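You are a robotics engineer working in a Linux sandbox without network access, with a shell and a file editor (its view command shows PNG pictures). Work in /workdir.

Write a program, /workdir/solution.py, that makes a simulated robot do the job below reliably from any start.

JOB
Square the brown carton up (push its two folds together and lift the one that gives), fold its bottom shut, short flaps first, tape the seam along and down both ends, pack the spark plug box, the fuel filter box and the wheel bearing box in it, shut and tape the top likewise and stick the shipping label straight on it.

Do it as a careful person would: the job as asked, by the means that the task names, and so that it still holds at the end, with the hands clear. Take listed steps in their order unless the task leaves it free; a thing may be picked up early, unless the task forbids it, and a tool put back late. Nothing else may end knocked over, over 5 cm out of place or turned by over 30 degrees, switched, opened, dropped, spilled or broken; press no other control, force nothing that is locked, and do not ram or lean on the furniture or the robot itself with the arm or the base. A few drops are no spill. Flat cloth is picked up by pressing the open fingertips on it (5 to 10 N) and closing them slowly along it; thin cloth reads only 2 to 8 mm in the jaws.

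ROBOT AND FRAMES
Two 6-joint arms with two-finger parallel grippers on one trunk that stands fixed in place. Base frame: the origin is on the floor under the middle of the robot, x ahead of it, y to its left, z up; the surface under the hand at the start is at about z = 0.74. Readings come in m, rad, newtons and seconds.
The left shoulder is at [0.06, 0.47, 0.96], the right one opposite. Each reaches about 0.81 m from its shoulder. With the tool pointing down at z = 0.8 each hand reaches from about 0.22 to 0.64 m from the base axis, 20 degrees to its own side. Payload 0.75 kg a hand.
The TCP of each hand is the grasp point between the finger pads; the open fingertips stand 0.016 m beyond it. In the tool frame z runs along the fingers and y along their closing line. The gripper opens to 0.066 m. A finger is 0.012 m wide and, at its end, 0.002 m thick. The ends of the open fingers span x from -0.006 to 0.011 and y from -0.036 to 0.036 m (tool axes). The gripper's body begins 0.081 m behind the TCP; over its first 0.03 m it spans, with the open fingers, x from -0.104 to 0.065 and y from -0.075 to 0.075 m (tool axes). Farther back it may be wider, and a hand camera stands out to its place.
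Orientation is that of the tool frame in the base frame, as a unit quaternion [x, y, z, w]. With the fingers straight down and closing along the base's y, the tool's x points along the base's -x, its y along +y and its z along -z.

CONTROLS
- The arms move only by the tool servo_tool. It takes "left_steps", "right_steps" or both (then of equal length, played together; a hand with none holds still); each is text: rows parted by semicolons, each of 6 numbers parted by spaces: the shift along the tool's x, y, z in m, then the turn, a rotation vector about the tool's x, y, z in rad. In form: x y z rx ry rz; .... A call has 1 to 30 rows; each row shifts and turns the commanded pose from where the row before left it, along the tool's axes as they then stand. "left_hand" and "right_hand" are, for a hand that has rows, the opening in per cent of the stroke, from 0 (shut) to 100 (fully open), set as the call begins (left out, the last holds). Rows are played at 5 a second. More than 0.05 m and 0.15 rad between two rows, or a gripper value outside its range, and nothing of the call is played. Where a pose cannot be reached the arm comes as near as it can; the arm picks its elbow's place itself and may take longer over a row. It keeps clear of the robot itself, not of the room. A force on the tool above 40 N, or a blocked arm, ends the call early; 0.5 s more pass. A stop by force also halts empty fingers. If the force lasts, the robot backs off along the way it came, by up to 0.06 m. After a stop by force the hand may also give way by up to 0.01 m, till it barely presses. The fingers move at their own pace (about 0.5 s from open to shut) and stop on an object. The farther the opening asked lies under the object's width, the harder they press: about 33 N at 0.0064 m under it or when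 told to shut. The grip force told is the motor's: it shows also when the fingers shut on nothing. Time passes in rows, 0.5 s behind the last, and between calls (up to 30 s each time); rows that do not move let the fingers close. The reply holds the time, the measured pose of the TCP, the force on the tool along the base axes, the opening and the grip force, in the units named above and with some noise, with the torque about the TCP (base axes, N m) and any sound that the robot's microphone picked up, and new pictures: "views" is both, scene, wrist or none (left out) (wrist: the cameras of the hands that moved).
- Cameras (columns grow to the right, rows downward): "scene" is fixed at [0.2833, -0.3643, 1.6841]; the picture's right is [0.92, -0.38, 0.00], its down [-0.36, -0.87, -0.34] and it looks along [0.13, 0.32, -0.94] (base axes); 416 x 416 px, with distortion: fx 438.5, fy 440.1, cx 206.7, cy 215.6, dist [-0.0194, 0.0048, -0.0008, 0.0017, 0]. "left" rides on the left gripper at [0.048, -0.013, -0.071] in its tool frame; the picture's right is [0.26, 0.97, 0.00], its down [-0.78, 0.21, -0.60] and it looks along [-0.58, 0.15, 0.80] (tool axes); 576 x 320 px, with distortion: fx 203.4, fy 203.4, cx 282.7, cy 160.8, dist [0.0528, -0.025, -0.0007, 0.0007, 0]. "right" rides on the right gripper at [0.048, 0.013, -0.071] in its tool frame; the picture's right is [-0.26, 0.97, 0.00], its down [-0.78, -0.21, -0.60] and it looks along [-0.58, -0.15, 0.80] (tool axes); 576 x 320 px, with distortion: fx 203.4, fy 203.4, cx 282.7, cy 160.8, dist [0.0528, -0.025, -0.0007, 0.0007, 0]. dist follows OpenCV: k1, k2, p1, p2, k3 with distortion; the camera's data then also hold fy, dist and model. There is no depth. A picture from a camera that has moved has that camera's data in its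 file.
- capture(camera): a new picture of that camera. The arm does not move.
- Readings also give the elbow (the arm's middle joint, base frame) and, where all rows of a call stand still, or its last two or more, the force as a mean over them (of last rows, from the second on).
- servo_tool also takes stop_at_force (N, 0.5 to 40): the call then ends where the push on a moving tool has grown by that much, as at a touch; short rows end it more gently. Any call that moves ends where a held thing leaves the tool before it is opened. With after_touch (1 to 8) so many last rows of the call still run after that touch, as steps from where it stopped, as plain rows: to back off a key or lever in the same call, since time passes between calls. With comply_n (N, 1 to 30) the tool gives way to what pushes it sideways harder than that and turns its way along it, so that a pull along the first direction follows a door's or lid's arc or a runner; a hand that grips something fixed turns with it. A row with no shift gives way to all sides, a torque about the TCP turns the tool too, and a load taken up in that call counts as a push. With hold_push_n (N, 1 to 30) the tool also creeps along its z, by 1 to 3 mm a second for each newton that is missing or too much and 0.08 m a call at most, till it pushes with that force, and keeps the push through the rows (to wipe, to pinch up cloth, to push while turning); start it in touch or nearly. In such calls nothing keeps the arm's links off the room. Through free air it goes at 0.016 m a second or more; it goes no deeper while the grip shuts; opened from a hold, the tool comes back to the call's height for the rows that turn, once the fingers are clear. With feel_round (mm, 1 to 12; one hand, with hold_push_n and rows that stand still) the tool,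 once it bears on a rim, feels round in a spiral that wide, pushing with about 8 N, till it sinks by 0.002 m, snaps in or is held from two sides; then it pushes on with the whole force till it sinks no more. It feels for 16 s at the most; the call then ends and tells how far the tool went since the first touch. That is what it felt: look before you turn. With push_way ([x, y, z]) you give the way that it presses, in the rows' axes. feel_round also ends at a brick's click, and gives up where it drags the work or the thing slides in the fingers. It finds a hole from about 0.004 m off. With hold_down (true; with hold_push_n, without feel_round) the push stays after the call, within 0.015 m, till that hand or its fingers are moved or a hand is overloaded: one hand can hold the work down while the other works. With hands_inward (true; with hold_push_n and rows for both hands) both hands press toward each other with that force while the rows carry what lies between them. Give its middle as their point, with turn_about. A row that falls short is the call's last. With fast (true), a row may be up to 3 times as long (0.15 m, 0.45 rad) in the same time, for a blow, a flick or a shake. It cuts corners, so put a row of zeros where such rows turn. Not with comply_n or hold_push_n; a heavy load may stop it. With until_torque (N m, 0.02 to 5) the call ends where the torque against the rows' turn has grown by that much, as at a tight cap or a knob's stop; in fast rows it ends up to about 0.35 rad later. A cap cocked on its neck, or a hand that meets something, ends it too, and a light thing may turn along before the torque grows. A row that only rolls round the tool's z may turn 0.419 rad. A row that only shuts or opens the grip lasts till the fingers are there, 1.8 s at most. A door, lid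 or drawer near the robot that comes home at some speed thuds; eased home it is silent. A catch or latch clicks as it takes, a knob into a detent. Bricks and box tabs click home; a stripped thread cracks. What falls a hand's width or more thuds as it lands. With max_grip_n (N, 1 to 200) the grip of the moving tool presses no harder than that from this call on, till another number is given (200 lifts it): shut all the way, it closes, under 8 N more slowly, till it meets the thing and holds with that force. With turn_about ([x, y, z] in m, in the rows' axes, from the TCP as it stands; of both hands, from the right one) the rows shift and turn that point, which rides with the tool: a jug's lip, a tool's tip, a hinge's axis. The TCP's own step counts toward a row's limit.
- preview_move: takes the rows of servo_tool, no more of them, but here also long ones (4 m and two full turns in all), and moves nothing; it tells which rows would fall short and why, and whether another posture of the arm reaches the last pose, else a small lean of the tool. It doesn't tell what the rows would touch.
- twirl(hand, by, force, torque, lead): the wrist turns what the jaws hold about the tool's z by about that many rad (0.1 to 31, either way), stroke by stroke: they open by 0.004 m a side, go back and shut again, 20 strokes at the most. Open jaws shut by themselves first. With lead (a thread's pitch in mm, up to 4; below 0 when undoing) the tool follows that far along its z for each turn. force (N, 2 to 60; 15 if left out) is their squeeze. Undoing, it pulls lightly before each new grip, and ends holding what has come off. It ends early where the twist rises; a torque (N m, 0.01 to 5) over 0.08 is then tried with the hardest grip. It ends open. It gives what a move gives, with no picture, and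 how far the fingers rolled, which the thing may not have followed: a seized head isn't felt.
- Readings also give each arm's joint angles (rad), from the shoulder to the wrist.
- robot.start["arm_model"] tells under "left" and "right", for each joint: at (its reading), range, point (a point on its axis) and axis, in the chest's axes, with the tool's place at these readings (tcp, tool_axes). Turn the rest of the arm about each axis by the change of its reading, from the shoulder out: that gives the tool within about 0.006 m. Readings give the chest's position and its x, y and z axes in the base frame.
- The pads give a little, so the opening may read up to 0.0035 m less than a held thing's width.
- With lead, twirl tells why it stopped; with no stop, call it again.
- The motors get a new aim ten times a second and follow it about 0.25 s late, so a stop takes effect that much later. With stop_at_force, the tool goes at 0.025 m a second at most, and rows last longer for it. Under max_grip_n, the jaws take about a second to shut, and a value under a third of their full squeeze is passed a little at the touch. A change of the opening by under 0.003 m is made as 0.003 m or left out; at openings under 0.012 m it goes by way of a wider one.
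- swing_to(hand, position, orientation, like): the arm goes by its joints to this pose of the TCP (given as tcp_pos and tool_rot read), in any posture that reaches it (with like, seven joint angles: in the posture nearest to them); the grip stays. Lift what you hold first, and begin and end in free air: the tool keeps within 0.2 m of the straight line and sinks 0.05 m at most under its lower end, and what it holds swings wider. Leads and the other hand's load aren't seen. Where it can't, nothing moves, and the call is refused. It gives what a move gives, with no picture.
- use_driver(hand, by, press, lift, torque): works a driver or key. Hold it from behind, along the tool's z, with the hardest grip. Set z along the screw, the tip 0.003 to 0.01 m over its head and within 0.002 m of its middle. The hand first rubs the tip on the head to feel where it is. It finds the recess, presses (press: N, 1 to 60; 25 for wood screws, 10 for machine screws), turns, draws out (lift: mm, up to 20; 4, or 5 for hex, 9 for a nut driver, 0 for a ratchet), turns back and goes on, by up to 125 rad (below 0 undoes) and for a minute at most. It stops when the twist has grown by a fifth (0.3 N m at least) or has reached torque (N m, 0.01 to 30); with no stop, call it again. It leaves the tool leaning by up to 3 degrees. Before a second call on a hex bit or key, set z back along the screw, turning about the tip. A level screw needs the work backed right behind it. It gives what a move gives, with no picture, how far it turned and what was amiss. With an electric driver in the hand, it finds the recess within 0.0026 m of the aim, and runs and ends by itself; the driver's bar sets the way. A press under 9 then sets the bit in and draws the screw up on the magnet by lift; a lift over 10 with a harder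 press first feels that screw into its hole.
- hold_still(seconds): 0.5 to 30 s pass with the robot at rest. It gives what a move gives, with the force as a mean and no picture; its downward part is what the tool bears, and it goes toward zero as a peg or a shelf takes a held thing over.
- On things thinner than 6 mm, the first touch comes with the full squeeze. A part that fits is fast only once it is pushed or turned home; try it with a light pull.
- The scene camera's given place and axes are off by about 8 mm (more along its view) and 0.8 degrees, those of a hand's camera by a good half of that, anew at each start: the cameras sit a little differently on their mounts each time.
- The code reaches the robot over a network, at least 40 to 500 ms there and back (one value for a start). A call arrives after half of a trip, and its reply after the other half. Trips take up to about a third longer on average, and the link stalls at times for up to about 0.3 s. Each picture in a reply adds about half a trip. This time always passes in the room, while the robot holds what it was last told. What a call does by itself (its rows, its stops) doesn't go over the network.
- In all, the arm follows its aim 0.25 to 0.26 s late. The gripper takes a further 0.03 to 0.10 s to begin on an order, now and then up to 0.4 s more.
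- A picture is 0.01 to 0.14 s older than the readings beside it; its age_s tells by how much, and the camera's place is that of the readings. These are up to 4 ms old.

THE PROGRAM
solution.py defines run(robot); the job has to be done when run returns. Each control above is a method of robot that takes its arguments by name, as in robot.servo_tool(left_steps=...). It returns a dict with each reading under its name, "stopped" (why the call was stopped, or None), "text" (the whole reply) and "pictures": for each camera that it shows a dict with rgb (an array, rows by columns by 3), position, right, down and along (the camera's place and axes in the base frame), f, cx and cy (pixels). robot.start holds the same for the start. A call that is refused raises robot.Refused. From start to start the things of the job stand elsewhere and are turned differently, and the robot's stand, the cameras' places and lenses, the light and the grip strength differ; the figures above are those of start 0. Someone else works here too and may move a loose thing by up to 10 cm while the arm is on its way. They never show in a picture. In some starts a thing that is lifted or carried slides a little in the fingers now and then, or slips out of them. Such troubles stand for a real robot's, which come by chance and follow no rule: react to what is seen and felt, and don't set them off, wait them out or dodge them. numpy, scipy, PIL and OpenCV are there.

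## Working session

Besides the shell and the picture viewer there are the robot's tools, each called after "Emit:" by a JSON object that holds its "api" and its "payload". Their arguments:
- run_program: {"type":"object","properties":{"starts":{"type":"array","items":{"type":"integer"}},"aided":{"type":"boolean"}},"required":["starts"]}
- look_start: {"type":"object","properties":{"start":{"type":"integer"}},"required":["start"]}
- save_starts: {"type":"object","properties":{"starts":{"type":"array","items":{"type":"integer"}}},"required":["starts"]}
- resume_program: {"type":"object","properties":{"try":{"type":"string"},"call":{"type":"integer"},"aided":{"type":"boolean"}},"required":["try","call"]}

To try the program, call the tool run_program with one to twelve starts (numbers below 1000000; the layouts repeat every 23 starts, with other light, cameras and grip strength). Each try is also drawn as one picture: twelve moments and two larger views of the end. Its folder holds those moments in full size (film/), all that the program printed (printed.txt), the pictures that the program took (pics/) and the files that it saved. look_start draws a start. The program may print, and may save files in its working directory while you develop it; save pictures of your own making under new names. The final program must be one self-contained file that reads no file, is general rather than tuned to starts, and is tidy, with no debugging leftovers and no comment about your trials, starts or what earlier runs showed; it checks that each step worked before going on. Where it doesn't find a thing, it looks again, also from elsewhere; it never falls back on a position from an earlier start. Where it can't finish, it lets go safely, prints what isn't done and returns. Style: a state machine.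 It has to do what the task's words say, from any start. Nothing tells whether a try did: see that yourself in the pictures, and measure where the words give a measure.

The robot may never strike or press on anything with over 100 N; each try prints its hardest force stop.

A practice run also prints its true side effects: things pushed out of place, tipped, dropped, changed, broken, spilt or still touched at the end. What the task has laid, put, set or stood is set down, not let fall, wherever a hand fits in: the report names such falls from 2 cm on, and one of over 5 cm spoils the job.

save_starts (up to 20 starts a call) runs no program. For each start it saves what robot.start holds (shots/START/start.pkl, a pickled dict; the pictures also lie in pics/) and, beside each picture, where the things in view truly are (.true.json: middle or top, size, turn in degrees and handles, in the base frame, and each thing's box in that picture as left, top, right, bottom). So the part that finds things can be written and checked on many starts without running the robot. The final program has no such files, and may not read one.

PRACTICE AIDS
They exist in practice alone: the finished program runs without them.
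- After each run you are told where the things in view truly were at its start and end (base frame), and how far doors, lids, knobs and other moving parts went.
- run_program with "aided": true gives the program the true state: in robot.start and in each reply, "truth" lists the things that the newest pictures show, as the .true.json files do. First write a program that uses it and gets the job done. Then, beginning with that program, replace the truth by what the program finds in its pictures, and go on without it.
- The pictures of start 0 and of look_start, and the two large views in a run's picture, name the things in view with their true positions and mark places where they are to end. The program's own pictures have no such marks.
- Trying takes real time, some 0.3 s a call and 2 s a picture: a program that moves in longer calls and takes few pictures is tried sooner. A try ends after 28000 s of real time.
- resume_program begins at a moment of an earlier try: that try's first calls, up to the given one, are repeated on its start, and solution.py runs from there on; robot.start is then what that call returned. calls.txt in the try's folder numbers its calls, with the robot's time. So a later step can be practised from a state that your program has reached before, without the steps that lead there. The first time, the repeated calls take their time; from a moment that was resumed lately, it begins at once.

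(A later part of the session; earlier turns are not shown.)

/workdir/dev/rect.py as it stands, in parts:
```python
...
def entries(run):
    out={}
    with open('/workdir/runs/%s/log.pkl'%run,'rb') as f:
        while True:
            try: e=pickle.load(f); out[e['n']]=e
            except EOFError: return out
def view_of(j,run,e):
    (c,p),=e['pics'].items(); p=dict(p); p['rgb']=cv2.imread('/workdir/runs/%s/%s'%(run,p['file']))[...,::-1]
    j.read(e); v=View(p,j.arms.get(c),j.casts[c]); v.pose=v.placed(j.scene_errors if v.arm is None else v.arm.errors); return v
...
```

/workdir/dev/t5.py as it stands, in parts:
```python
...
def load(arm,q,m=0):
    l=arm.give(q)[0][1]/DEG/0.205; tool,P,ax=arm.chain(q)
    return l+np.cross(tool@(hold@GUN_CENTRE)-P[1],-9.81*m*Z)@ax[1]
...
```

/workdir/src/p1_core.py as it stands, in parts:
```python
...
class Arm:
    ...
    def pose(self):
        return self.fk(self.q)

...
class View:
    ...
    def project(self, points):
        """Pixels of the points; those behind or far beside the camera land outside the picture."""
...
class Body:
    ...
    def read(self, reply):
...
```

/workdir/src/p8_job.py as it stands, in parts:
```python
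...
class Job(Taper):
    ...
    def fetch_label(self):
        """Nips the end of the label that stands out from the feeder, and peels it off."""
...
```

Emit:
{"api": "run_program", "payload": {"starts": [0,4,6,9,10,18,14,19], "aided": true}}

```text
start 0: the program ran to its end; ended at 948 s after 629 calls; force stops 0; side effects: pk label feed is still touched; pk label is still touched; picture: runs/107_start0/film.png
truly, at the start (base frame, m): spark plug box middle [0.336, -0.331, 0.759], turned -89.0 degrees; brown carton inside top [0.417, 0.081, 0.818], turned -82.0 degrees; fuel filter box middle [0.412, -0.354, 0.763], turned -89.0 degrees; wheel bearing box middle [0.414, -0.244, 0.758], turned -89.0 degrees; shipping label middle [0.541, -0.316, 0.821], turned -89.0 degrees; brown carton left bottom flap middle [0.372, 0.11, 0.748], turned to 0.0 degrees (shut 90.0, open 0.0); brown carton front bottom flap middle [0.373, 0.075, 0.742], turned to 0.0 degrees (shut 90.0, open 0.0); spares board middle [0.46, -0.298, 0.743], turned -89.0 degrees; label feeder middle [0.567, -0.316, 0.783], turned -89.0 degrees; brown carton left wall middle [0.456, 0.121, 0.748], turned to 2.0 degrees (shut 90.0, open 0.0); brown carton back bottom flap middle [0.393, -0.074, 0.751], turned to 0.0 degrees (shut 90.0, open 0.0); brown carton back wall middle [0.481, -0.062, 0.751], turned to 178.0 degrees (shut 90.0, open 0.0); brown carton left top flap middle [0.541, 0.132, 0.748], turned to 0.0 degrees (shut 90.0, open 0.0); brown carton front top flap middle [0.549, 0.098, 0.742], turned to 0.0 degrees (shut 90.0, open 0.0); brown carton back top flap middle [0.569, -0.05, 0.751], turned to 0.0 degrees (shut 90.0, open 0.0); red tape gun middle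 [0.501, 0.325, 0.775], turned 0.0 degrees
truly, at the end (base frame, m): brown carton middle [0.372, 0.124, 0.792], turned 42.0 degrees; shipping label middle [0.565, -0.231, 0.798], turned -147.0 degrees; label feeder middle [0.568, -0.316, 0.783], turned -89.0 degrees; spares board middle [0.461, -0.298, 0.743], turned -89.0 degrees; carton leaflet middle [0.77, -0.011, 0.873], turned -84.0 degrees; brown carton back wall middle [0.478, 0.013, 0.792], turned to 91.8 degrees (shut 90.0, open 0.0); brown carton right top flap middle [0.48, 0.117, 0.839], turned to 90.1 degrees (shut 90.0, open 0.0); red tape gun middle [0.495, 0.325, 0.775], turned 1.0 degrees; brown carton back top flap middle [0.452, 0.041, 0.843], turned to 90.3 degrees (shut 90.0, open 0.0); brown carton right wall middle [0.508, 0.143, 0.792], turned to 88.2 degrees (shut 90.0, open 0.0); brown carton front top flap middle [0.397, 0.096, 0.843], turned to 90.3 degrees (shut 90.0, open 0.0); tape gun board middle [0.503, 0.325, 0.743], turned -90.0 degrees; brown carton left top flap middle [0.37, 0.02, 0.839], turned to 90.0 degrees (shut 90.0, open 0.0); brown carton left wall middle [0.342, -0.007, 0.792], turned to 88.2 degrees (shut 90.0, open 0.0); beige work shorts middle [0.686, -0.562, 0.777], its own corners (two of the hem, then the upper outer ends) [[0.696, -0.513, 0.745], [0.578, -0.519, 0.745], [0.564, -0.627, 0.747], [0.714, -0.654, 0.747]], the middle of its top edge [0.609, -0.582, 0.745], 18% lying open; washing tub middle [0.67, -0.565, 0.79], turned 180.0 degrees
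truly, parts that move: brown carton left bottom flap turns from 90 (shut) to 0 (open) degrees: 0 at the start, 0 to 153.5 on the way, 89.9 at the end; brown carton front bottom flap turns from 90 (shut) to 0 (open) degrees: 0 at the start, -42.9 to 90.3 on the way, 90.1 at the end; brown carton left wall turns from 90 (shut) to 0 (open) degrees: 2 at the start, 2 to 135 on the way, 88.2 at the end; brown carton back bottom flap turns from 90 (shut) to 0 (open) degrees: 0 at the start, -41.7 to 90.3 on the way, 90 at the end; brown carton back wall turns from 90 (shut) to 0 (open) degrees: 178 at the start, 45 to 178 on the way, 91.8 at the end; brown carton left top flap turns from 90 (shut) to 0 (open) degrees: 0 at the start, 0 to 153 on the way, 90 at the end; brown carton front top flap turns from 90 (shut) to 0 (open) degrees: 0 at the start, -114.8 to 90.3 on the way, 90.3 at the end; brown carton back top flap turns from 90 (shut) to 0 (open) degrees: 0 at the start, -114 to 90.3 on the way, 90.3 at the end
In fetch_label: the label is still on its feeder.
In fetch_label: the label was not found.
In fetch_label: a hand is held up by something.
Not done: stick the label straight on it.

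start 4: the program ran to its end; ended at 1055 s after 616 calls; force stops 0; side effects: none; picture: runs/107_start4/film.png
truly, at the start (base frame, m): spark plug box middle [0.299, -0.354, 0.759], turned -88.0 degrees; brown carton inside top [0.364, 0.077, 0.818], turned -67.0 degrees; fuel filter box middle [0.374, -0.377, 0.763], turned -88.0 degrees; wheel bearing box middle [0.376, -0.267, 0.758], turned -88.0 degrees; shipping label middle [0.503, -0.338, 0.821], turned -88.0 degrees; brown carton left bottom flap middle [0.314, 0.094, 0.748], turned to 0.0 degrees (shut 90.0, open 0.0); brown carton front bottom flap middle [0.323, 0.06, 0.742], turned to 0.0 degrees (shut 90.0, open 0.0); brown carton left wall middle [0.392, 0.126, 0.748], turned to 2.0 degrees (shut 90.0, open 0.0); brown carton back bottom flap middle [0.381, -0.079, 0.751], turned to 0.0 degrees (shut 90.0, open 0.0); label feeder middle [0.529, -0.337, 0.783], turned -88.0 degrees; spares board middle [0.423, -0.32, 0.743], turned -88.0 degrees; brown carton back wall middle [0.463, -0.045, 0.751], turned to 178.0 degrees (shut 90.0, open 0.0); brown carton left top flap middle [0.47, 0.159, 0.748], turned to 0.0 degrees (shut 90.0, open 0.0); brown carton front top flap middle [0.488, 0.128, 0.742], turned to 0.0 degrees (shut 90.0, open 0.0); brown carton back top flap middle [0.545, -0.011, 0.751], turned to 0.0 degrees (shut 90.0, open 0.0); red tape gun middle [0.407, 0.333, 0.775], turned 2.0 degrees
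truly, at the end (base frame, m): brown carton middle [0.361, 0.123, 0.792], turned 44.0 degrees; shipping label middle [0.439, 0.04, 0.845], turned -45.0 degrees; red tape gun middle [0.405, 0.337, 0.775], turned 2.0 degrees; tape gun board middle [0.409, 0.332, 0.743], turned -88.0 degrees; spares board middle [0.423, -0.32, 0.743], turned -88.0 degrees; label feeder middle [0.53, -0.337, 0.783], turned -88.0 degrees
truly, parts that move: brown carton left bottom flap turns from 90 (shut) to 0 (open) degrees: 0 at the start, 0 to 154.2 on the way, 89.8 at the end; brown carton front bottom flap turns from 90 (shut) to 0 (open) degrees: 0 at the start, -42.3 to 90.3 on the way, 90.1 at the end; brown carton left wall turns from 90 (shut) to 0 (open) degrees: 2 at the start, 2 to 135 on the way, 87.9 at the end; brown carton back bottom flap turns from 90 (shut) to 0 (open) degrees: 0 at the start, -43.2 to 90.3 on the way, 90.1 at the end; brown carton back wall turns from 90 (shut) to 0 (open) degrees: 178 at the start, 45 to 178 on the way, 92.1 at the end; brown carton left top flap turns from 90 (shut) to 0 (open) degrees: 0 at the start, -0.1 to 152.5 on the way, 90 at the end; brown carton front top flap turns from 90 (shut) to 0 (open) degrees: 0 at the start, -116.4 to 90.3 on the way, 90.3 at the end; brown carton back top flap turns from 90 (shut) to 0 (open) degrees: 0 at the start, -114.2 to 90.3 on the way, 90.3 at the end
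The job is done.

start 6: the program ran to its end; ended at 1175 s after 653 calls; force stops 0; side effects: none; picture: runs/107_start6/film.png
truly, at the start (base frame, m): spark plug box middle [0.364, -0.306, 0.759], turned -89.0 degrees; brown carton inside top [0.425, 0.112, 0.819], turned -106.0 degrees; fuel filter box middle [0.44, -0.33, 0.763], turned -89.0 degrees; wheel bearing box middle [0.442, -0.22, 0.758], turned -89.0 degrees; shipping label middle [0.569, -0.292, 0.821], turned -89.0 degrees; brown carton back bottom flap middle [0.342, -0.02, 0.751], turned to 0.0 degrees (shut 90.0, open 0.0); brown carton front bottom flap middle [0.383, 0.124, 0.742], turned to 0.2 degrees (shut 90.0, open 0.0); brown carton left bottom flap middle [0.397, 0.157, 0.748], turned to 0.0 degrees (shut 90.0, open 0.0); brown carton back wall middle [0.427, -0.045, 0.751], turned to 178.0 degrees (shut 90.0, open 0.0); brown carton left wall middle [0.478, 0.133, 0.749], turned to 2.0 degrees (shut 90.0, open 0.0); brown carton back top flap middle [0.512, -0.069, 0.752], turned to -0.1 degrees (shut 90.0, open 0.0); brown carton front top flap middle [0.554, 0.075, 0.742], turned to 0.0 degrees (shut 90.0, open 0.0); brown carton left top flap middle [0.56, 0.109, 0.749], turned to 0.0 degrees (shut 90.0, open 0.0); spares board middle [0.489, -0.274, 0.743], turned -89.0 degrees; label feeder middle [0.595, -0.291, 0.783], turned -89.0 degrees; red tape gun middle [0.485, 0.375, 0.775], turned 5.0 degrees
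truly, at the end (base frame, m): brown carton middle [0.366, 0.126, 0.792], turned 43.0 degrees; shipping label middle [0.441, 0.045, 0.845], turned -46.0 degrees; red tape gun middle [0.486, 0.378, 0.775], turned 6.0 degrees; tape gun board middle [0.486, 0.374, 0.743], turned -85.0 degrees
truly, parts that move: brown carton back bottom flap turns from 90 (shut) to 0 (open) degrees: 0 at the start, -43.9 to 90.3 on the way, 90 at the end; brown carton front bottom flap turns from 90 (shut) to 0 (open) degrees: 0.2 at the start, -43 to 90.3 on the way, 90.1 at the end; brown carton left bottom flap turns from 90 (shut) to 0 (open) degrees: 0 at the start, 0 to 153.6 on the way, 89.8 at the end; brown carton back wall turns from 90 (shut) to 0 (open) degrees: 178 at the start, 45 to 178 on the way, 92 at the end; brown carton left wall turns from 90 (shut) to 0 (open) degrees: 2 at the start, 2 to 135 on the way, 88 at the end; brown carton back top flap turns from 90 (shut) to 0 (open) degrees: -0.1 at the start, -113.8 to 90.3 on the way, 90.3 at the end; brown carton front top flap turns from 90 (shut) to 0 (open) degrees: 0 at the start, -116.6 to 90.3 on the way, 90.3 at the end; brown carton left top flap turns from 90 (shut) to 0 (open) degrees: 0 at the start, 0 to 153.4 on the way, 90 at the end
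The job is done.

start 9: the program ran to its end; ended at 1252 s after 707 calls; force stops 0; side effects: none; picture: runs/107_start9/film.png
truly, at the start (base frame, m): spark plug box middle [0.339, -0.313, 0.759], turned -88.0 degrees; brown carton inside top [0.446, 0.092, 0.819], turned -96.0 degrees; fuel filter box middle [0.414, -0.336, 0.763], turned -88.0 degrees; wheel bearing box middle [0.416, -0.226, 0.758], turned -88.0 degrees; shipping label middle [0.543, -0.296, 0.821], turned -88.0 degrees; brown carton left bottom flap middle [0.41, 0.131, 0.748], turned to 0.0 degrees (shut 90.0, open 0.0); brown carton front bottom flap middle [0.402, 0.097, 0.742], turned to 0.1 degrees (shut 90.0, open 0.0); brown carton back bottom flap middle [0.385, -0.052, 0.751], turned to 0.0 degrees (shut 90.0, open 0.0); brown carton left wall middle [0.494, 0.122, 0.749], turned to 2.0 degrees (shut 90.0, open 0.0); brown carton back wall middle [0.473, -0.062, 0.752], turned to 178.0 degrees (shut 90.0, open 0.0); brown carton left top flap middle [0.578, 0.112, 0.749], turned to 0.0 degrees (shut 90.0, open 0.0); brown carton front top flap middle [0.578, 0.077, 0.742], turned to 0.0 degrees (shut 90.0, open 0.0); spares board middle [0.463, -0.279, 0.743], turned -88.0 degrees; brown carton back top flap middle [0.562, -0.072, 0.752], turned to 0.0 degrees (shut 90.0, open 0.0); label feeder middle [0.569, -0.296, 0.783], turned -88.0 degrees; red tape gun middle [0.533, 0.348, 0.775], turned -7.0 degrees
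truly, at the end (base frame, m): brown carton middle [0.375, 0.119, 0.792], turned 42.0 degrees; shipping label middle [0.495, -0.295, 0.796], turned -88.0 degrees; spares board middle [0.463, -0.279, 0.743], turned -88.0 degrees; label feeder middle [0.57, -0.295, 0.783], turned -88.0 degrees; brown carton right top flap middle [0.485, 0.113, 0.839], turned to 90.1 degrees (shut 90.0, open 0.0); red tape gun middle [0.526, 0.352, 0.775], turned -5.0 degrees; brown carton right wall middle [0.512, 0.139, 0.792], turned to 87.4 degrees (shut 90.0, open 0.0); brown carton front top flap middle [0.4, 0.091, 0.843], turned to 90.3 degrees (shut 90.0, open 0.0); tape gun board middle [0.535, 0.347, 0.743], turned -97.0 degrees; brown carton back top flap middle [0.457, 0.038, 0.843], turned to 90.3 degrees (shut 90.0, open 0.0); brown carton left top flap middle [0.373, 0.016, 0.839], turned to 90.0 degrees (shut 90.0, open 0.0); brown carton left wall middle [0.346, -0.011, 0.792], turned to 87.4 degrees (shut 90.0, open 0.0); brown carton back wall middle [0.483, 0.01, 0.792], turned to 92.6 degrees (shut 90.0, open 0.0); washing tub middle [0.67, -0.565, 0.79], turned 180.0 degrees; beige work shorts middle [0.685, -0.562, 0.777], its own corners (two of the hem, then the upper outer ends) [[0.696, -0.514, 0.745], [0.578, -0.519, 0.745], [0.564, -0.628, 0.747], [0.714, -0.654, 0.747]], the middle of its top edge [0.609, -0.583, 0.745], 18% lying open
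truly, parts that move: brown carton left bottom flap turns from 90 (shut) to 0 (open) degrees: 0 at the start, -0.1 to 152.8 on the way, 89.8 at the end; brown carton front bottom flap turns from 90 (shut) to 0 (open) degrees: 0.1 at the start, -42.9 to 90.3 on the way, 90 at the end; brown carton back bottom flap turns from 90 (shut) to 0 (open) degrees: 0 at the start, -43 to 90.3 on the way, 90 at the end; brown carton left wall turns from 90 (shut) to 0 (open) degrees: 2 at the start, 2 to 135 on the way, 87.4 at the end; brown carton back wall turns from 90 (shut) to 0 (open) degrees: 178 at the start, 45 to 178 on the way, 92.6 at the end; brown carton left top flap turns from 90 (shut) to 0 (open) degrees: 0 at the start, 0 to 152.6 on the way, 90 at the end; brown carton front top flap turns from 90 (shut) to 0 (open) degrees: 0 at the start, -114.7 to 90.3 on the way, 90.3 at the end; brown carton back top flap turns from 90 (shut) to 0 (open) degrees: 0 at the start, -114 to 90.3 on the way, 90.3 at the end
In fetch_label: the label is still on its feeder.
In fetch_label: the label is still on its feeder.
In fetch_label: the label is not where it was seen.
Not done: stick the label straight on it.

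start 10: the program ran to its end; ended at 1144 s after 632 calls; force stops 0; side effects: pk label is still touched; picture: runs/107_start10/film.png
truly, at the start (base frame, m): spark plug box middle [0.364, -0.362, 0.759], turned -92.0 degrees; brown carton inside top [0.395, 0.058, 0.818], turned -75.0 degrees; fuel filter box middle [0.438, -0.389, 0.763], turned -92.0 degrees; wheel bearing box middle [0.447, -0.28, 0.758], turned -92.0 degrees; shipping label middle [0.57, -0.359, 0.821], turned -92.0 degrees; brown carton left bottom flap middle [0.347, 0.082, 0.748], turned to 0.0 degrees (shut 90.0, open 0.0); brown carton front bottom flap middle [0.352, 0.047, 0.742], turned to 0.0 degrees (shut 90.0, open 0.0); brown carton left wall middle [0.429, 0.104, 0.748], turned to 2.0 degrees (shut 90.0, open 0.0); brown carton back bottom flap middle [0.391, -0.098, 0.751], turned to 0.0 degrees (shut 90.0, open 0.0); brown carton back wall middle [0.476, -0.075, 0.751], turned to 178.0 degrees (shut 90.0, open 0.0); brown carton left top flap middle [0.511, 0.125, 0.748], turned to 0.0 degrees (shut 90.0, open 0.0); brown carton front top flap middle [0.524, 0.092, 0.742], turned to 0.0 degrees (shut 90.0, open 0.0); brown carton back top flap middle [0.562, -0.053, 0.751], turned to 0.0 degrees (shut 90.0, open 0.0); spares board middle [0.49, -0.336, 0.743], turned -92.0 degrees; red tape gun middle [0.491, 0.308, 0.775], turned 1.0 degrees; tape gun board middle [0.492, 0.308, 0.743], turned -89.0 degrees
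truly, at the end (base frame, m): brown carton middle [0.374, 0.117, 0.792], turned 42.0 degrees; shipping label middle [0.48, -0.377, 0.938], turned 129.0 degrees; label feeder middle [0.597, -0.36, 0.783], turned -92.0 degrees; spares board middle [0.491, -0.336, 0.743], turned -92.0 degrees; brown carton right top flap middle [0.482, 0.11, 0.839], turned to 90.2 degrees (shut 90.0, open 0.0); red tape gun middle [0.489, 0.313, 0.775], turned 2.0 degrees; brown carton right wall middle [0.51, 0.136, 0.792], turned to 88.5 degrees (shut 90.0, open 0.0); brown carton front top flap middle [0.399, 0.089, 0.843], turned to 90.3 degrees (shut 90.0, open 0.0); tape gun board middle [0.492, 0.308, 0.743], turned -89.0 degrees; brown carton back top flap middle [0.454, 0.034, 0.843], turned to 90.3 degrees (shut 90.0, open 0.0); brown carton left top flap middle [0.371, 0.013, 0.839], turned to 90.1 degrees (shut 90.0, open 0.0); brown carton back wall middle [0.479, 0.006, 0.792], turned to 91.5 degrees (shut 90.0, open 0.0); washing tub middle [0.67, -0.615, 0.79], turned 180.0 degrees; beige work shorts middle [0.686, -0.612, 0.777], its own corners (two of the hem, then the upper outer ends) [[0.696, -0.563, 0.745], [0.578, -0.569, 0.745], [0.564, -0.677, 0.747], [0.714, -0.704, 0.747]], the middle of its top edge [0.609, -0.632, 0.745], 18% lying open; brown carton left wall middle [0.343, -0.013, 0.792], turned to 88.5 degrees (shut 90.0, open 0.0); carton leaflet middle [0.792, -0.004, 0.873], turned -87.0 degrees
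truly, parts that move: brown carton left bottom flap turns from 90 (shut) to 0 (open) degrees: 0 at the start, 0 to 153.3 on the way, 89.9 at the end; brown carton front bottom flap turns from 90 (shut) to 0 (open) degrees: 0 at the start, -43.9 to 90.3 on the way, 90.1 at the end; brown carton left wall turns from 90 (shut) to 0 (open) degrees: 2 at the start, 2 to 135 on the way, 88.5 at the end; brown carton back bottom flap turns from 90 (shut) to 0 (open) degrees: 0 at the start, -41.5 to 90.3 on the way, 90.1 at the end; brown carton back wall turns from 90 (shut) to 0 (open) degrees: 178 at the start, 45 to 178 on the way, 91.5 at the end; brown carton left top flap turns from 90 (shut) to 0 (open) degrees: 0 at the start, 0 to 153.2 on the way, 90.1 at the end; brown carton front top flap turns from 90 (shut) to 0 (open) degrees: 0 at the start, -115.3 to 90.3 on the way, 90.3 at the end; brown carton back top flap turns from 90 (shut) to 0 (open) degrees: 0 at the start, -112.8 to 90.3 on the way, 90.3 at the end
In fetch_label: the label is still on its feeder.
In fetch_label: the label was not found.
In fetch_label: the label was not found.
Not done: stick the label straight on it.

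start 18: the program ran to its end; ended at 992 s after 651 calls; force stops 0; side effects: pk label is still touched; picture: runs/107_start18/film.png
truly, at the start (base frame, m): spark plug box middle [0.295, -0.321, 0.759], turned -88.0 degrees; brown carton inside top [0.361, 0.114, 0.818], turned -102.0 degrees; fuel filter box middle [0.371, -0.343, 0.763], turned -88.0 degrees; wheel bearing box middle [0.371, -0.232, 0.758], turned -88.0 degrees; shipping label middle [0.499, -0.302, 0.821], turned -88.0 degrees; label feeder middle [0.525, -0.301, 0.783], turned -88.0 degrees; spares board middle [0.418, -0.285, 0.743], turned -88.0 degrees; brown carton right wall middle [0.365, -0.077, 0.744], turned to 2.0 degrees (shut 90.0, open 0.0); brown carton back top flap middle [0.46, -0.061, 0.751], turned to 0.0 degrees (shut 90.0, open 0.0); brown carton back bottom flap middle [0.286, -0.023, 0.751], turned to 0.0 degrees (shut 90.0, open 0.0); brown carton front bottom flap middle [0.318, 0.123, 0.742], turned to 0.0 degrees (shut 90.0, open 0.0); brown carton left bottom flap middle [0.329, 0.157, 0.748], turned to 0.0 degrees (shut 90.0, open 0.0); brown carton back wall middle [0.373, -0.042, 0.751], turned to 178.0 degrees (shut 90.0, open 0.0); brown carton left wall middle [0.412, 0.139, 0.748], turned to 2.0 degrees (shut 90.0, open 0.0); brown carton left top flap middle [0.495, 0.121, 0.748], turned to 0.0 degrees (shut 90.0, open 0.0); brown carton front top flap middle [0.491, 0.086, 0.742], turned to 0.0 degrees (shut 90.0, open 0.0)
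truly, at the end (base frame, m): brown carton middle [0.368, 0.124, 0.792], turned 42.0 degrees; shipping label middle [0.374, -0.308, 0.895], turned -87.0 degrees; brown carton right top flap middle [0.476, 0.118, 0.839], turned to 90.1 degrees (shut 90.0, open 0.0); brown carton right wall middle [0.504, 0.144, 0.792], turned to 88.4 degrees (shut 90.0, open 0.0); red tape gun middle [0.5, 0.349, 0.775], turned 4.0 degrees; brown carton front top flap middle [0.394, 0.096, 0.843], turned to 90.3 degrees (shut 90.0, open 0.0); spares board middle [0.419, -0.285, 0.743], turned -88.0 degrees; tape gun board middle [0.502, 0.344, 0.743], turned -88.0 degrees; brown carton back top flap middle [0.449, 0.041, 0.843], turned to 90.3 degrees (shut 90.0, open 0.0); label feeder middle [0.526, -0.301, 0.783], turned -88.0 degrees; brown carton back wall middle [0.474, 0.013, 0.792], turned to 91.6 degrees (shut 90.0, open 0.0); brown carton left top flap middle [0.366, 0.02, 0.839], turned to 90.1 degrees (shut 90.0, open 0.0); brown carton left wall middle [0.339, -0.007, 0.792], turned to 88.4 degrees (shut 90.0, open 0.0); carton leaflet middle [0.735, -0.032, 0.873], turned -88.0 degrees; washing tub middle [0.62, -0.565, 0.79], turned 180.0 degrees; beige work shorts middle [0.636, -0.562, 0.777], its own corners (two of the hem, then the upper outer ends) [[0.646, -0.513, 0.745], [0.528, -0.519, 0.745], [0.514, -0.627, 0.747], [0.664, -0.654, 0.747]], the middle of its top edge [0.559, -0.582, 0.745], 18% lying open
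truly, parts that move: brown carton right wall turns from 90 (shut) to 0 (open) degrees: 2 at the start, 2 to 135 on the way, 88.4 at the end; brown carton back top flap turns from 90 (shut) to 0 (open) degrees: 0 at the start, -114.9 to 90.3 on the way, 90.3 at the end; brown carton back bottom flap turns from 90 (shut) to 0 (open) degrees: 0 at the start, -45.7 to 90.3 on the way, 90 at the end; brown carton front bottom flap turns from 90 (shut) to 0 (open) degrees: 0 at the start, -43.9 to 90.3 on the way, 90.1 at the end; brown carton left bottom flap turns from 90 (shut) to 0 (open) degrees: 0 at the start, 0 to 155.4 on the way, 89.9 at the end; brown carton back wall turns from 90 (shut) to 0 (open) degrees: 178 at the start, 45 to 178 on the way, 91.6 at the end; brown carton left wall turns from 90 (shut) to 0 (open) degrees: 2 at the start, 2 to 135 on the way, 88.4 at the end; brown carton left top flap turns from 90 (shut) to 0 (open) degrees: 0 at the start, 0 to 153.6 on the way, 90.1 at the end
In fold_short: a flap does not give.
In fetch_box: the move was stopped: stopped in row 4 (right hand): the held thing left the tool; the commanded pose is now the measured one.
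In fetch_label: the label is still on its feeder.
Not done: stick the label straight on it.

start 14: the program ran to its end; ended at 956 s after 587 calls; force stops 1, the hardest at 46 N; side effects: none; picture: runs/107_start14/film.png
truly, at the start (base frame, m): spark plug box middle [0.346, -0.32, 0.759], turned -92.0 degrees; brown carton inside top [0.421, 0.09, 0.818], turned -96.0 degrees; fuel filter box middle [0.42, -0.347, 0.763], turned -92.0 degrees; wheel bearing box middle [0.428, -0.238, 0.758], turned -92.0 degrees; shipping label middle [0.551, -0.316, 0.821], turned -92.0 degrees; brown carton left bottom flap middle [0.385, 0.13, 0.748], turned to 0.0 degrees (shut 90.0, open 0.0); brown carton front bottom flap middle [0.377, 0.095, 0.742], turned to 0.0 degrees (shut 90.0, open 0.0); brown carton left wall middle [0.469, 0.121, 0.748], turned to 2.0 degrees (shut 90.0, open 0.0); brown carton back bottom flap middle [0.362, -0.054, 0.751], turned to 0.0 degrees (shut 90.0, open 0.0); brown carton back wall middle [0.45, -0.063, 0.751], turned to 178.0 degrees (shut 90.0, open 0.0); brown carton right bottom flap middle [0.362, -0.089, 0.744], turned to -0.0 degrees (shut 90.0, open 0.0); spares board middle [0.472, -0.294, 0.743], turned -92.0 degrees; brown carton left top flap middle [0.554, 0.112, 0.748], turned to 0.0 degrees (shut 90.0, open 0.0); brown carton right wall middle [0.447, -0.098, 0.744], turned to 2.0 degrees (shut 90.0, open 0.0); brown carton front top flap middle [0.554, 0.077, 0.742], turned to 0.0 degrees (shut 90.0, open 0.0); label feeder middle [0.577, -0.317, 0.783], turned -92.0 degrees
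truly, at the end (base frame, m): brown carton middle [0.375, 0.123, 0.792], turned 42.0 degrees; shipping label middle [0.691, -0.26, 0.785], turned -96.0 degrees; label feeder middle [0.577, -0.317, 0.783], turned -92.0 degrees; spares board middle [0.472, -0.294, 0.743], turned -92.0 degrees; brown carton right top flap middle [0.484, 0.117, 0.839], turned to 90.1 degrees (shut 90.0, open 0.0); carton leaflet middle [0.791, -0.071, 0.873], turned -95.0 degrees; brown carton back wall middle [0.482, 0.013, 0.792], turned to 92.1 degrees (shut 90.0, open 0.0); red tape gun middle [0.488, 0.353, 0.775], turned 2.0 degrees; brown carton right wall middle [0.511, 0.143, 0.792], turned to 87.9 degrees (shut 90.0, open 0.0); brown carton front top flap middle [0.401, 0.095, 0.843], turned to 90.3 degrees (shut 90.0, open 0.0); brown carton back top flap middle [0.457, 0.041, 0.843], turned to 90.3 degrees (shut 90.0, open 0.0); tape gun board middle [0.496, 0.352, 0.743], turned -90.0 degrees; beige work shorts middle [0.686, -0.562, 0.777], its own corners (two of the hem, then the upper outer ends) [[0.696, -0.513, 0.745], [0.578, -0.519, 0.745], [0.564, -0.627, 0.747], [0.714, -0.654, 0.747]], the middle of its top edge [0.609, -0.582, 0.745], 18% lying open; washing tub middle [0.67, -0.565, 0.79], turned 180.0 degrees; brown carton left top flap middle [0.373, 0.02, 0.839], turned to 90.1 degrees (shut 90.0, open 0.0); brown carton left wall middle [0.346, -0.007, 0.792], turned to 87.9 degrees (shut 90.0, open 0.0)
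truly, parts that move: brown carton left bottom flap turns from 90 (shut) to 0 (open) degrees: 0 at the start, 0 to 154 on the way, 89.9 at the end; brown carton front bottom flap turns from 90 (shut) to 0 (open) degrees: 0 at the start, -43.1 to 90.3 on the way, 90.1 at the end; brown carton left wall turns from 90 (shut) to 0 (open) degrees: 2 at the start, 2 to 135 on the way, 87.9 at the end; brown carton back bottom flap turns from 90 (shut) to 0 (open) degrees: 0 at the start, -42.9 to 90.3 on the way, 90 at the end; brown carton back wall turns from 90 (shut) to 0 (open) degrees: 178 at the start, 45 to 178 on the way, 92.1 at the end; brown carton right bottom flap turns from 90 (shut) to 0 (open) degrees: -0 at the start, -0 to 153.4 on the way, 89.7 at the end; brown carton left top flap turns from 90 (shut) to 0 (open) degrees: 0 at the start, 0 to 153 on the way, 90.1 at the end; brown carton right wall turns from 90 (shut) to 0 (open) degrees: 2 at the start, 2 to 135 on the way, 87.9 at the end
In fetch_label: the label is still on its feeder.
In fetch_label: the label was not found.
In fetch_label: the move was stopped: stopped in row 3 (right hand): the force on the tool passed its limit at 46 N (the readings are from after the stop); the commanded pose is now the measured one.
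Not done: stick the label straight on it.

start 19: the program ran to its end; ended at 1062 s after 626 calls; force stops 0; side effects: pk label is still touched; picture: runs/107_start19/film.png
truly, at the start (base frame, m): spark plug box middle [0.305, -0.31, 0.759], turned -91.0 degrees; brown carton inside top [0.347, 0.103, 0.818], turned -86.0 degrees; fuel filter box middle [0.379, -0.336, 0.763], turned -91.0 degrees; wheel bearing box middle [0.386, -0.227, 0.758], turned -91.0 degrees; shipping label middle [0.51, -0.304, 0.821], turned -91.0 degrees; brown carton front bottom flap middle [0.303, 0.1, 0.742], turned to 0.0 degrees (shut 90.0, open 0.0); brown carton left bottom flap middle [0.305, 0.135, 0.748], turned to 0.0 degrees (shut 90.0, open 0.0); brown carton back bottom flap middle [0.315, -0.05, 0.751], turned to 0.0 degrees (shut 90.0, open 0.0); brown carton left wall middle [0.389, 0.142, 0.748], turned to 2.0 degrees (shut 90.0, open 0.0); brown carton back wall middle [0.403, -0.043, 0.751], turned to 178.0 degrees (shut 90.0, open 0.0); brown carton right wall middle [0.406, -0.078, 0.744], turned to 2.0 degrees (shut 90.0, open 0.0); brown carton front top flap middle [0.48, 0.113, 0.742], turned to 0.0 degrees (shut 90.0, open 0.0); brown carton left top flap middle [0.474, 0.148, 0.748], turned to 0.0 degrees (shut 90.0, open 0.0); brown carton back top flap middle [0.492, -0.036, 0.751], turned to 0.0 degrees (shut 90.0, open 0.0); brown carton right top flap middle [0.491, -0.071, 0.744], turned to -0.0 degrees (shut 90.0, open 0.0); label feeder middle [0.536, -0.305, 0.783], turned -91.0 degrees
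truly, at the end (base frame, m): brown carton middle [0.367, 0.122, 0.792], turned 43.0 degrees; shipping label middle [0.382, -0.302, 0.897], turned -92.0 degrees; brown carton right top flap middle [0.476, 0.117, 0.839], turned to 90.1 degrees (shut 90.0, open 0.0); brown carton right wall middle [0.503, 0.144, 0.792], turned to 87.5 degrees (shut 90.0, open 0.0); red tape gun middle [0.554, 0.35, 0.775], turned 9.0 degrees; brown carton front top flap middle [0.393, 0.094, 0.843], turned to 90.3 degrees (shut 90.0, open 0.0); spares board middle [0.431, -0.282, 0.743], turned -91.0 degrees; tape gun board middle [0.555, 0.344, 0.743], turned -81.0 degrees; brown carton back top flap middle [0.45, 0.042, 0.843], turned to 90.3 degrees (shut 90.0, open 0.0); label feeder middle [0.537, -0.304, 0.783], turned -91.0 degrees; brown carton back wall middle [0.476, 0.014, 0.792], turned to 92.5 degrees (shut 90.0, open 0.0); brown carton left top flap middle [0.366, 0.019, 0.839], turned to 90.2 degrees (shut 90.0, open 0.0); brown carton left wall middle [0.339, -0.008, 0.792], turned to 87.5 degrees (shut 90.0, open 0.0); carton leaflet middle [0.74, -0.012, 0.873], turned -86.0 degrees; washing tub middle [0.62, -0.565, 0.79], turned 180.0 degrees; beige work shorts middle [0.635, -0.562, 0.777], its own corners (two of the hem, then the upper outer ends) [[0.646, -0.514, 0.745], [0.528, -0.519, 0.745], [0.514, -0.628, 0.747], [0.664, -0.654, 0.747]], the middle of its top edge [0.559, -0.583, 0.745], 18% lying open
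truly, parts that move: brown carton front bottom flap turns from 90 (shut) to 0 (open) degrees: 0 at the start, -42 to 90.3 on the way, 90.1 at the end; brown carton left bottom flap turns from 90 (shut) to 0 (open) degrees: 0 at the start, 0 to 152.9 on the way, 89.8 at the end; brown carton back bottom flap turns from 90 (shut) to 0 (open) degrees: 0 at the start, -42.9 to 90.3 on the way, 90 at the end; brown carton left wall turns from 90 (shut) to 0 (open) degrees: 2 at the start, 2 to 135 on the way, 87.5 at the end; brown carton back wall turns from 90 (shut) to 0 (open) degrees: 178 at the start, 45 to 178 on the way, 92.5 at the end; brown carton right wall turns from 90 (shut) to 0 (open) degrees: 2 at the start, 2 to 135 on the way, 87.5 at the end; brown carton front top flap turns from 90 (shut) to 0 (open) degrees: 0 at the start, -113.9 to 90.3 on the way, 90.3 at the end; brown carton left top flap turns from 90 (shut) to 0 (open) degrees: 0 at the start, 0 to 152.5 on the way, 90.2 at the end
In return_gun: the left arm cannot follow a path near [0.501 0.337 0.849].
In return_gun: the left arm cannot follow a path near [0.5   0.339 0.846].
In fetch_label: the label is still on its feeder.
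Not done: stick the label straight on it.
```

```bash
cd /workdir; for s in 0 4 6 9 10 18 14 19; do echo "-- $s"; grep -A14 "== fetch_label" runs/107_start$s/log.txt | grep -E "fit label|TROUBLE" | head -4 | cut -c1-110; done; cat src/p4_things.py
```

```text
-- 0
 575 fit label ok v2 0.93/45 d1,0.3 [543, -314, 821] h1.3 TRUE [541, -316, 821] y-89
 579 fit label ok v2 0.82/40 d2,0.3 [541, -315, 821] h1.0 TRUE [541, -316, 821] y-89
 584 fit label ok v1 0.68/22 d24,0.3 [563, -305, 821] h0.8 TRUE [415, -320, 895] y-89
TROUBLE fetch_label top call 584 the label is still on its feeder ['p8_job.py", line 300, in fetch_label']
-- 4
 551 fit label ok v2 1.00/49 d1,0.1 [506, -339, 821] h1.3 TRUE [503, -338, 821] y-88
 555 fit label ok v2 0.92/25 d1,1.0 [506, -340, 821] h0.4 TRUE [503, -338, 821] y-88
 563 fit label NO v1 0.22/23 d23,0.1 [489, -356, 821] h0.5 TRUE [376, -344, 895] y-89
 584 fit label ok v2 0.97/72 d4,0.6 [444, 37, 845] h44.0 TRUE [439, 40, 845] y-45
-- 6
 589 fit label ok v2 0.96/28 d1,0.4 [572, -296, 821] h0.6 TRUE [569, -292, 821] y-89
 594 fit label ok v2 1.00/18 d1,0.1 [571, -296, 821] h0.7 TRUE [569, -292, 821] y-89
 602 fit label NO v1 0.33/3 d24,0.3 [592, -287, 821] h0.3 TRUE [444, -293, 894] y-89
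 621 fit label ok v2 0.97/90 d1,0.1 [448, 40, 845] h43.9 TRUE [441, 45, 846] y-46
-- 9
 579 fit label ok v2 1.00/28 d1,0.1 [539, -292, 821] h2.1 TRUE [543, -296, 821] y-88
 585 fit label ok v2 0.83/41 d1,0.0 [538, -293, 821] h2.1 TRUE [543, -296, 821] y-88
 590 fit label ok v1 0.79/19 d25,0.4 [561, -283, 821] h1.7 TRUE [416, -301, 895] y-88
TROUBLE fetch_label top call 590 the label is still on its feeder ['p8_job.py", line 300, in fetch_label']
-- 10
 585 fit label ok v2 0.84/49 d1,0.2 [576, -349, 821] h-1.2 TRUE [570, -359, 821] y-92
 589 fit label ok v2 0.83/30 d2,0.4 [573, -350, 821] h-1.6 TRUE [570, -359, 821] y-92
 594 fit label ok v1 0.47/30 d25,0.2 [551, -362, 821] h-1.4 TRUE [442, -356, 895] y-92
TROUBLE fetch_label top call 594 the label is still on its feeder ['p8_job.py", line 300, in fetch_label']
-- 18
 636 fit label ok v2 0.97/36 d1,0.4 [501, -301, 821] h2.4 TRUE [499, -302, 821] y-88
 640 fit label ok v2 0.73/33 d2,1.0 [499, -302, 821] h1.4 TRUE [499, -302, 821] y-88
 648 fit label ok v1 0.62/26 d25,0.8 [523, -311, 821] h2.2 TRUE [374, -308, 895] y-87
TROUBLE fetch_label top call 648 the label is still on its feeder ['p8_job.py", line 300, in fetch_label']
-- 14
 520 fit label ok v2 0.97/36 d1,0.2 [549, -313, 821] h-1.3 TRUE [551, -316, 821] y-92
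 525 fit label ok v2 0.88/16 d2,0.1 [547, -313, 821] h-1.4 TRUE [551, -316, 821] y-92
 530 fit label ok v1 0.48/29 d22,0.3 [526, -318, 821] h-1.1 TRUE [425, -313, 895] y-92
TROUBLE fetch_label top call 530 the label is still on its feeder ['p8_job.py", line 300, in fetch_label']
-- 19
 613 fit label ok v2 1.00/35 d1,0.4 [512, -301, 821] h-1.3 TRUE [510, -304, 821] y-91
 618 fit label ok v2 0.86/28 d1,0.1 [511, -301, 821] h-1.4 TRUE [510, -304, 821] y-91
 623 fit label ok v1 0.88/16 d25,0.3 [534, -293, 821] h-1.7 TRUE [383, -301, 897] y-92
TROUBLE fetch_label top call 623 the label is still on its feeder ['p8_job.py", line 300, in fetch_label']


# ---------------------------------------------------------------- the things of the job

CARD = (TAN, ORANGE, WHITE)
END, SIDE, SHEET = 0.1115, 0.077, 0.00175        # middles of the carton's end and side walls; half the card's thickness
SHORT_HINGE, LONG_HINGE, FLAP = 0.0465, 0.0505, 0.075
LID = LONG_HINGE + SHEET                         # outer face of the shut long flaps
NEAR, FAR, LEFT, RIGHT = range(1, 5)             # where the upper flaps' angles stand in the carton's shape


class Carton(Thing):
    """The squared carton: x runs along the seam, z toward the end that is being worked on.

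    Its shape is the shear, then the inward angles of the four upper and of the four lower flaps.
    """

    taped = False                                # whether tape holds the upper flaps

    def __init__(self, pose, shape):
        super().__init__("carton", None, pose, 0.008)
        self.shape = np.array(shape, float)

    @property
    def spread(self):
        if self.pose.R[2, 2] < 0.5:
            return 0.02, 0.02, 0.003, 0.08, 0, 0.1, 0.08
        return (0.02, 0.02, 0, 0, 0, 0.1, 0.02) + (0 if self.taped else 0.2,) * 4

    def parts(self, shape):
        shear = shape[0]
        across = SIDE * (rz(shear) @ Y)
        walls = ((-END * X, math.pi + shear, SIDE, SHORT_HINGE), (END * X, shear, SIDE, SHORT_HINGE),
                 (across, math.pi / 2, END, LONG_HINGE), (-across, -math.pi / 2, END, LONG_HINGE))
        walls = [(Pose(middle, rz(yaw)), width, hinge) for middle, yaw, width, hinge in walls]
        parts = [Solid(wall, (SHEET, width + SHEET, hinge), CARD) for wall, width, hinge in walls]
        for up, angles in ((1, shape[1:5]), (-1, shape[5:])):
            for (wall, width, hinge), angle in zip(walls, angles):
                frame = wall @ Pose(up * hinge * Z, ry(-up * angle)) @ Pose(up * FLAP / 2 * Z)
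                parts.append(Solid(frame, (SHEET, width - 0.0045, FLAP / 2), CARD))
        return parts

    def stood(self, place, pitch):
        """Its pose when it is tipped about its y by the pitch and just touches the table at the place."""
        R = place.R @ ry(pitch * DEG)
        depth = -min((part.points(1.0) @ R[2]).min() for part in self.parts(self.shape))
        return Pose((*place.p[:2], TABLE + depth), R)


def make_tube(crease):
    """The opened carton as it springs back while it lies on an end wall that starts from this crease."""
    rise, shear = 78 * DEG, -12 * DEG
    return Carton(crease @ Pose(END * (rx(rise) @ Y) - SIDE * Y + SHEET * Z, rx(shear) @ ry(-90 * DEG)), [shear] + [0] * 8)


def make_flat_carton(place):
    return Thing("flat carton", [Solid(Pose(0.0055 * Z), (0.1245, 0.1825, 0.004), CARD)], place, 0.012)


def make_box(name, size, colours):
    return Thing(name, [Solid(Pose(), vec(*size) / 2, colours)], Pose((0, 0, BOARD_TOP + size[2] / 2)), 0.003)


def make_gun():
    """The tape gun: its frame lies in the roller, x away from the handle, y toward the roll, z along the roller."""
    parts = [Solid(Pose((-0.2295, 0.033, 0)), (0.0645, 0.0103, 0.016), (RED,)),
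             Solid(Pose((-0.106, 0.06, 0)), (0.036, 0.036, 0.0245), (RED,), 24),
             Solid(Pose((-0.106, 0.06, 0)), (0.053, 0.053, 0.024), (ORANGE, RED), 24),
             Solid(flat(-0.033, 0.034, -61 * DEG), (0.045, 0.0003, 0.024), (ORANGE, TAN)),
             Solid(Pose(), (0.012, 0.012, 0.027), sides=12),
             Solid(Pose((-0.124, 0.047, -0.0275)), (0.054, 0.029, 0.0015)),
             Solid(flat(-0.045, 0.028, -32 * DEG, -0.0275), (0.05, 0.016, 0.0015))]
    return Thing("tape gun", parts, Pose((0, 0, BOARD_TOP + 0.029)), 0.004)


def make_label():
    return Thing("label", [Solid(Pose(), (0.057, 0.038, 0.0002), (WHITE,))], Pose((0, 0, BOARD_TOP + 0.075)), 0.005)


def make_leaflet():
    """The leaflet on its stand; its frame lies in its lower edge."""
    sheet = Pose(R=ry(30 * DEG)) @ Pose(0.152 * Z)
    return Thing("leaflet", [Solid(sheet, (0.001, 0.21, 0.152), (WHITE, TAN))], Pose((0, 0, TABLE)), 0.015)


def block(name, place, size):
    """A plain box that stands at the place and only has to be kept clear of."""
    return Thing(name, [Solid(Pose(size[2] / 2 * Z), vec(*size) / 2)], place)
```

```bash
cd /workdir; ls runs/107_start0/pics | tail -22 | head -14 | tr '\n' ' '; cat > dev/t21.py <<'E'
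from rect import *
fs=[]
for s,c in ((0,584),(9,590),(10,594),(18,648),(14,530),(19,623)):
    run='107_start%d'%s; E=entries(run)
    for k in range(c+1,c+4):
        if 'right' in E[k]['pics']: fs.append(cv2.imread('/workdir/runs/%s/%s'%(run,E[k]['pics']['right']['file'])))
cv2.imwrite('/workdir/v/a.png',np.vstack([np.hstack(fs[i:i+2]) for i in (0,2,4)]))
E
cd dev; python3 t21.py; grep -n "def nipping" -A10 ../src/p6_grips.py
```

```text
645_scene.json 645_scene.png 646_right.json 646_right.png 649_scene.json 649_scene.png 650_right.json 650_right.png 653_scene.json 653_scene.png 654_right.json 654_right.png 656_scene.json 656_scene.png 149:def nipping(F, yaw, x, z, y=0.0):
150-    """Fingers above and below a label whose frame is F, turned by the yaw from its length."""
151-    return F @ tip_at(vec(x, y, z), ry(22 * DEG) @ rz(yaw * DEG) @ aim(X, Y)) @ Pose(-0.004 * X)
```

View /workdir/v/a.png

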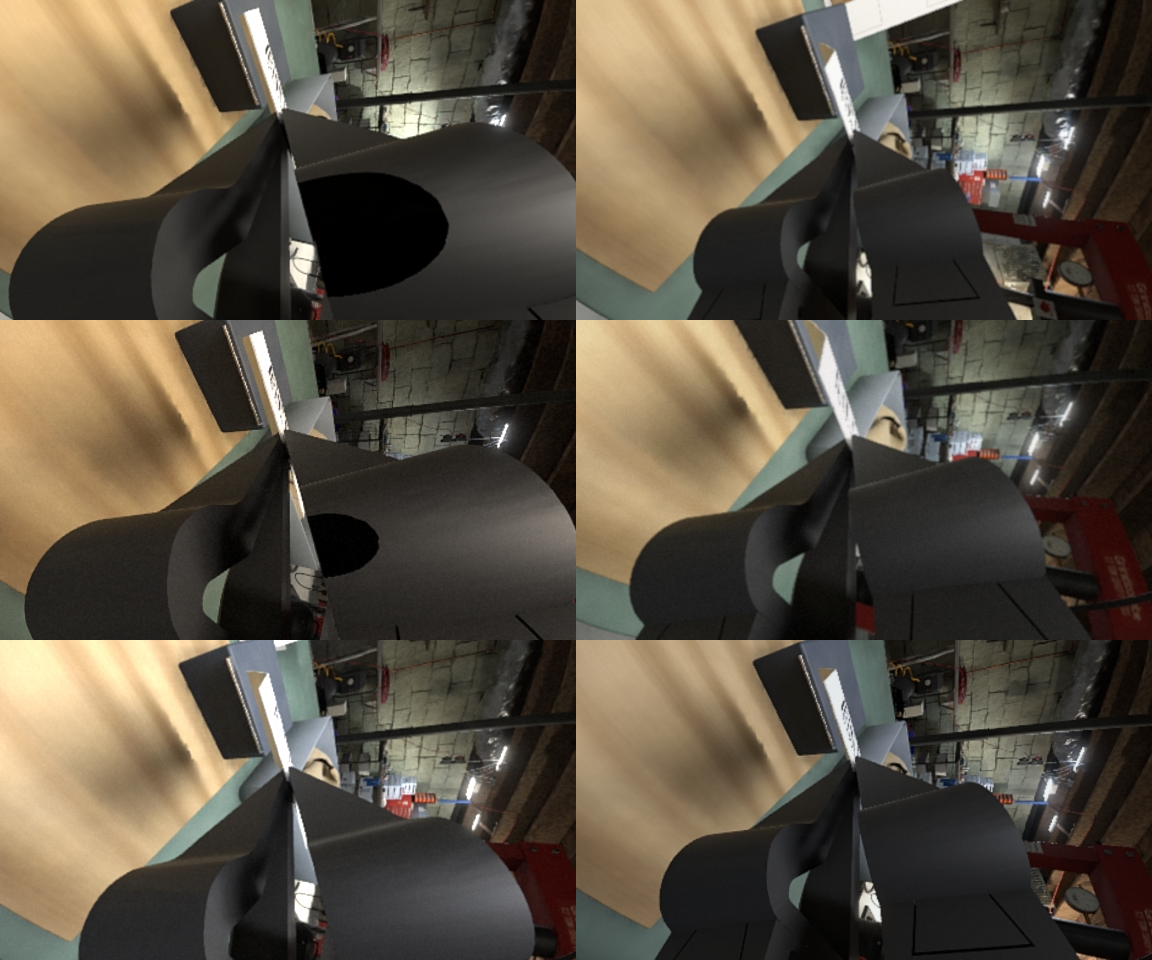

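```bash
cd /workdir; cat > dev/t21.py <<'E'
from rect import *
fs=[]
for s,c in ((0,584),(9,590),(10,594),(18,648),(14,530),(19,623),(4,563),(6,602)):
    run='107_start%d'%s; E=entries(run)
    j,n=pickle.load(open(sorted(glob.glob('/workdir/runs/%s/ck_*fetch_label.pkl'%run))[0],'rb'))
    for k in range(n+1,c):
        if not E[k]['pics']: j.read(E[k])
    v=view_of(j,run,E[c]); u=v.project(j.right.pose@vec(0,0,0.08))[0].astype(int)
    im=cv2.copyMakeBorder(np.ascontiguousarray(v.rgb[...,::-1]),80,80,80,80,0)
    fs.append(cv2.resize(im[u[1]:u[1]+160,u[0]:u[0]+160],None,fx=2,fy=2))
cv2.imwrite('/workdir/v/a.png',np.vstack([np.hstack(fs[i:i+4]) for i in (0,4)]))
E
cd dev; python3 t21.py
```

```text
(no output)
```

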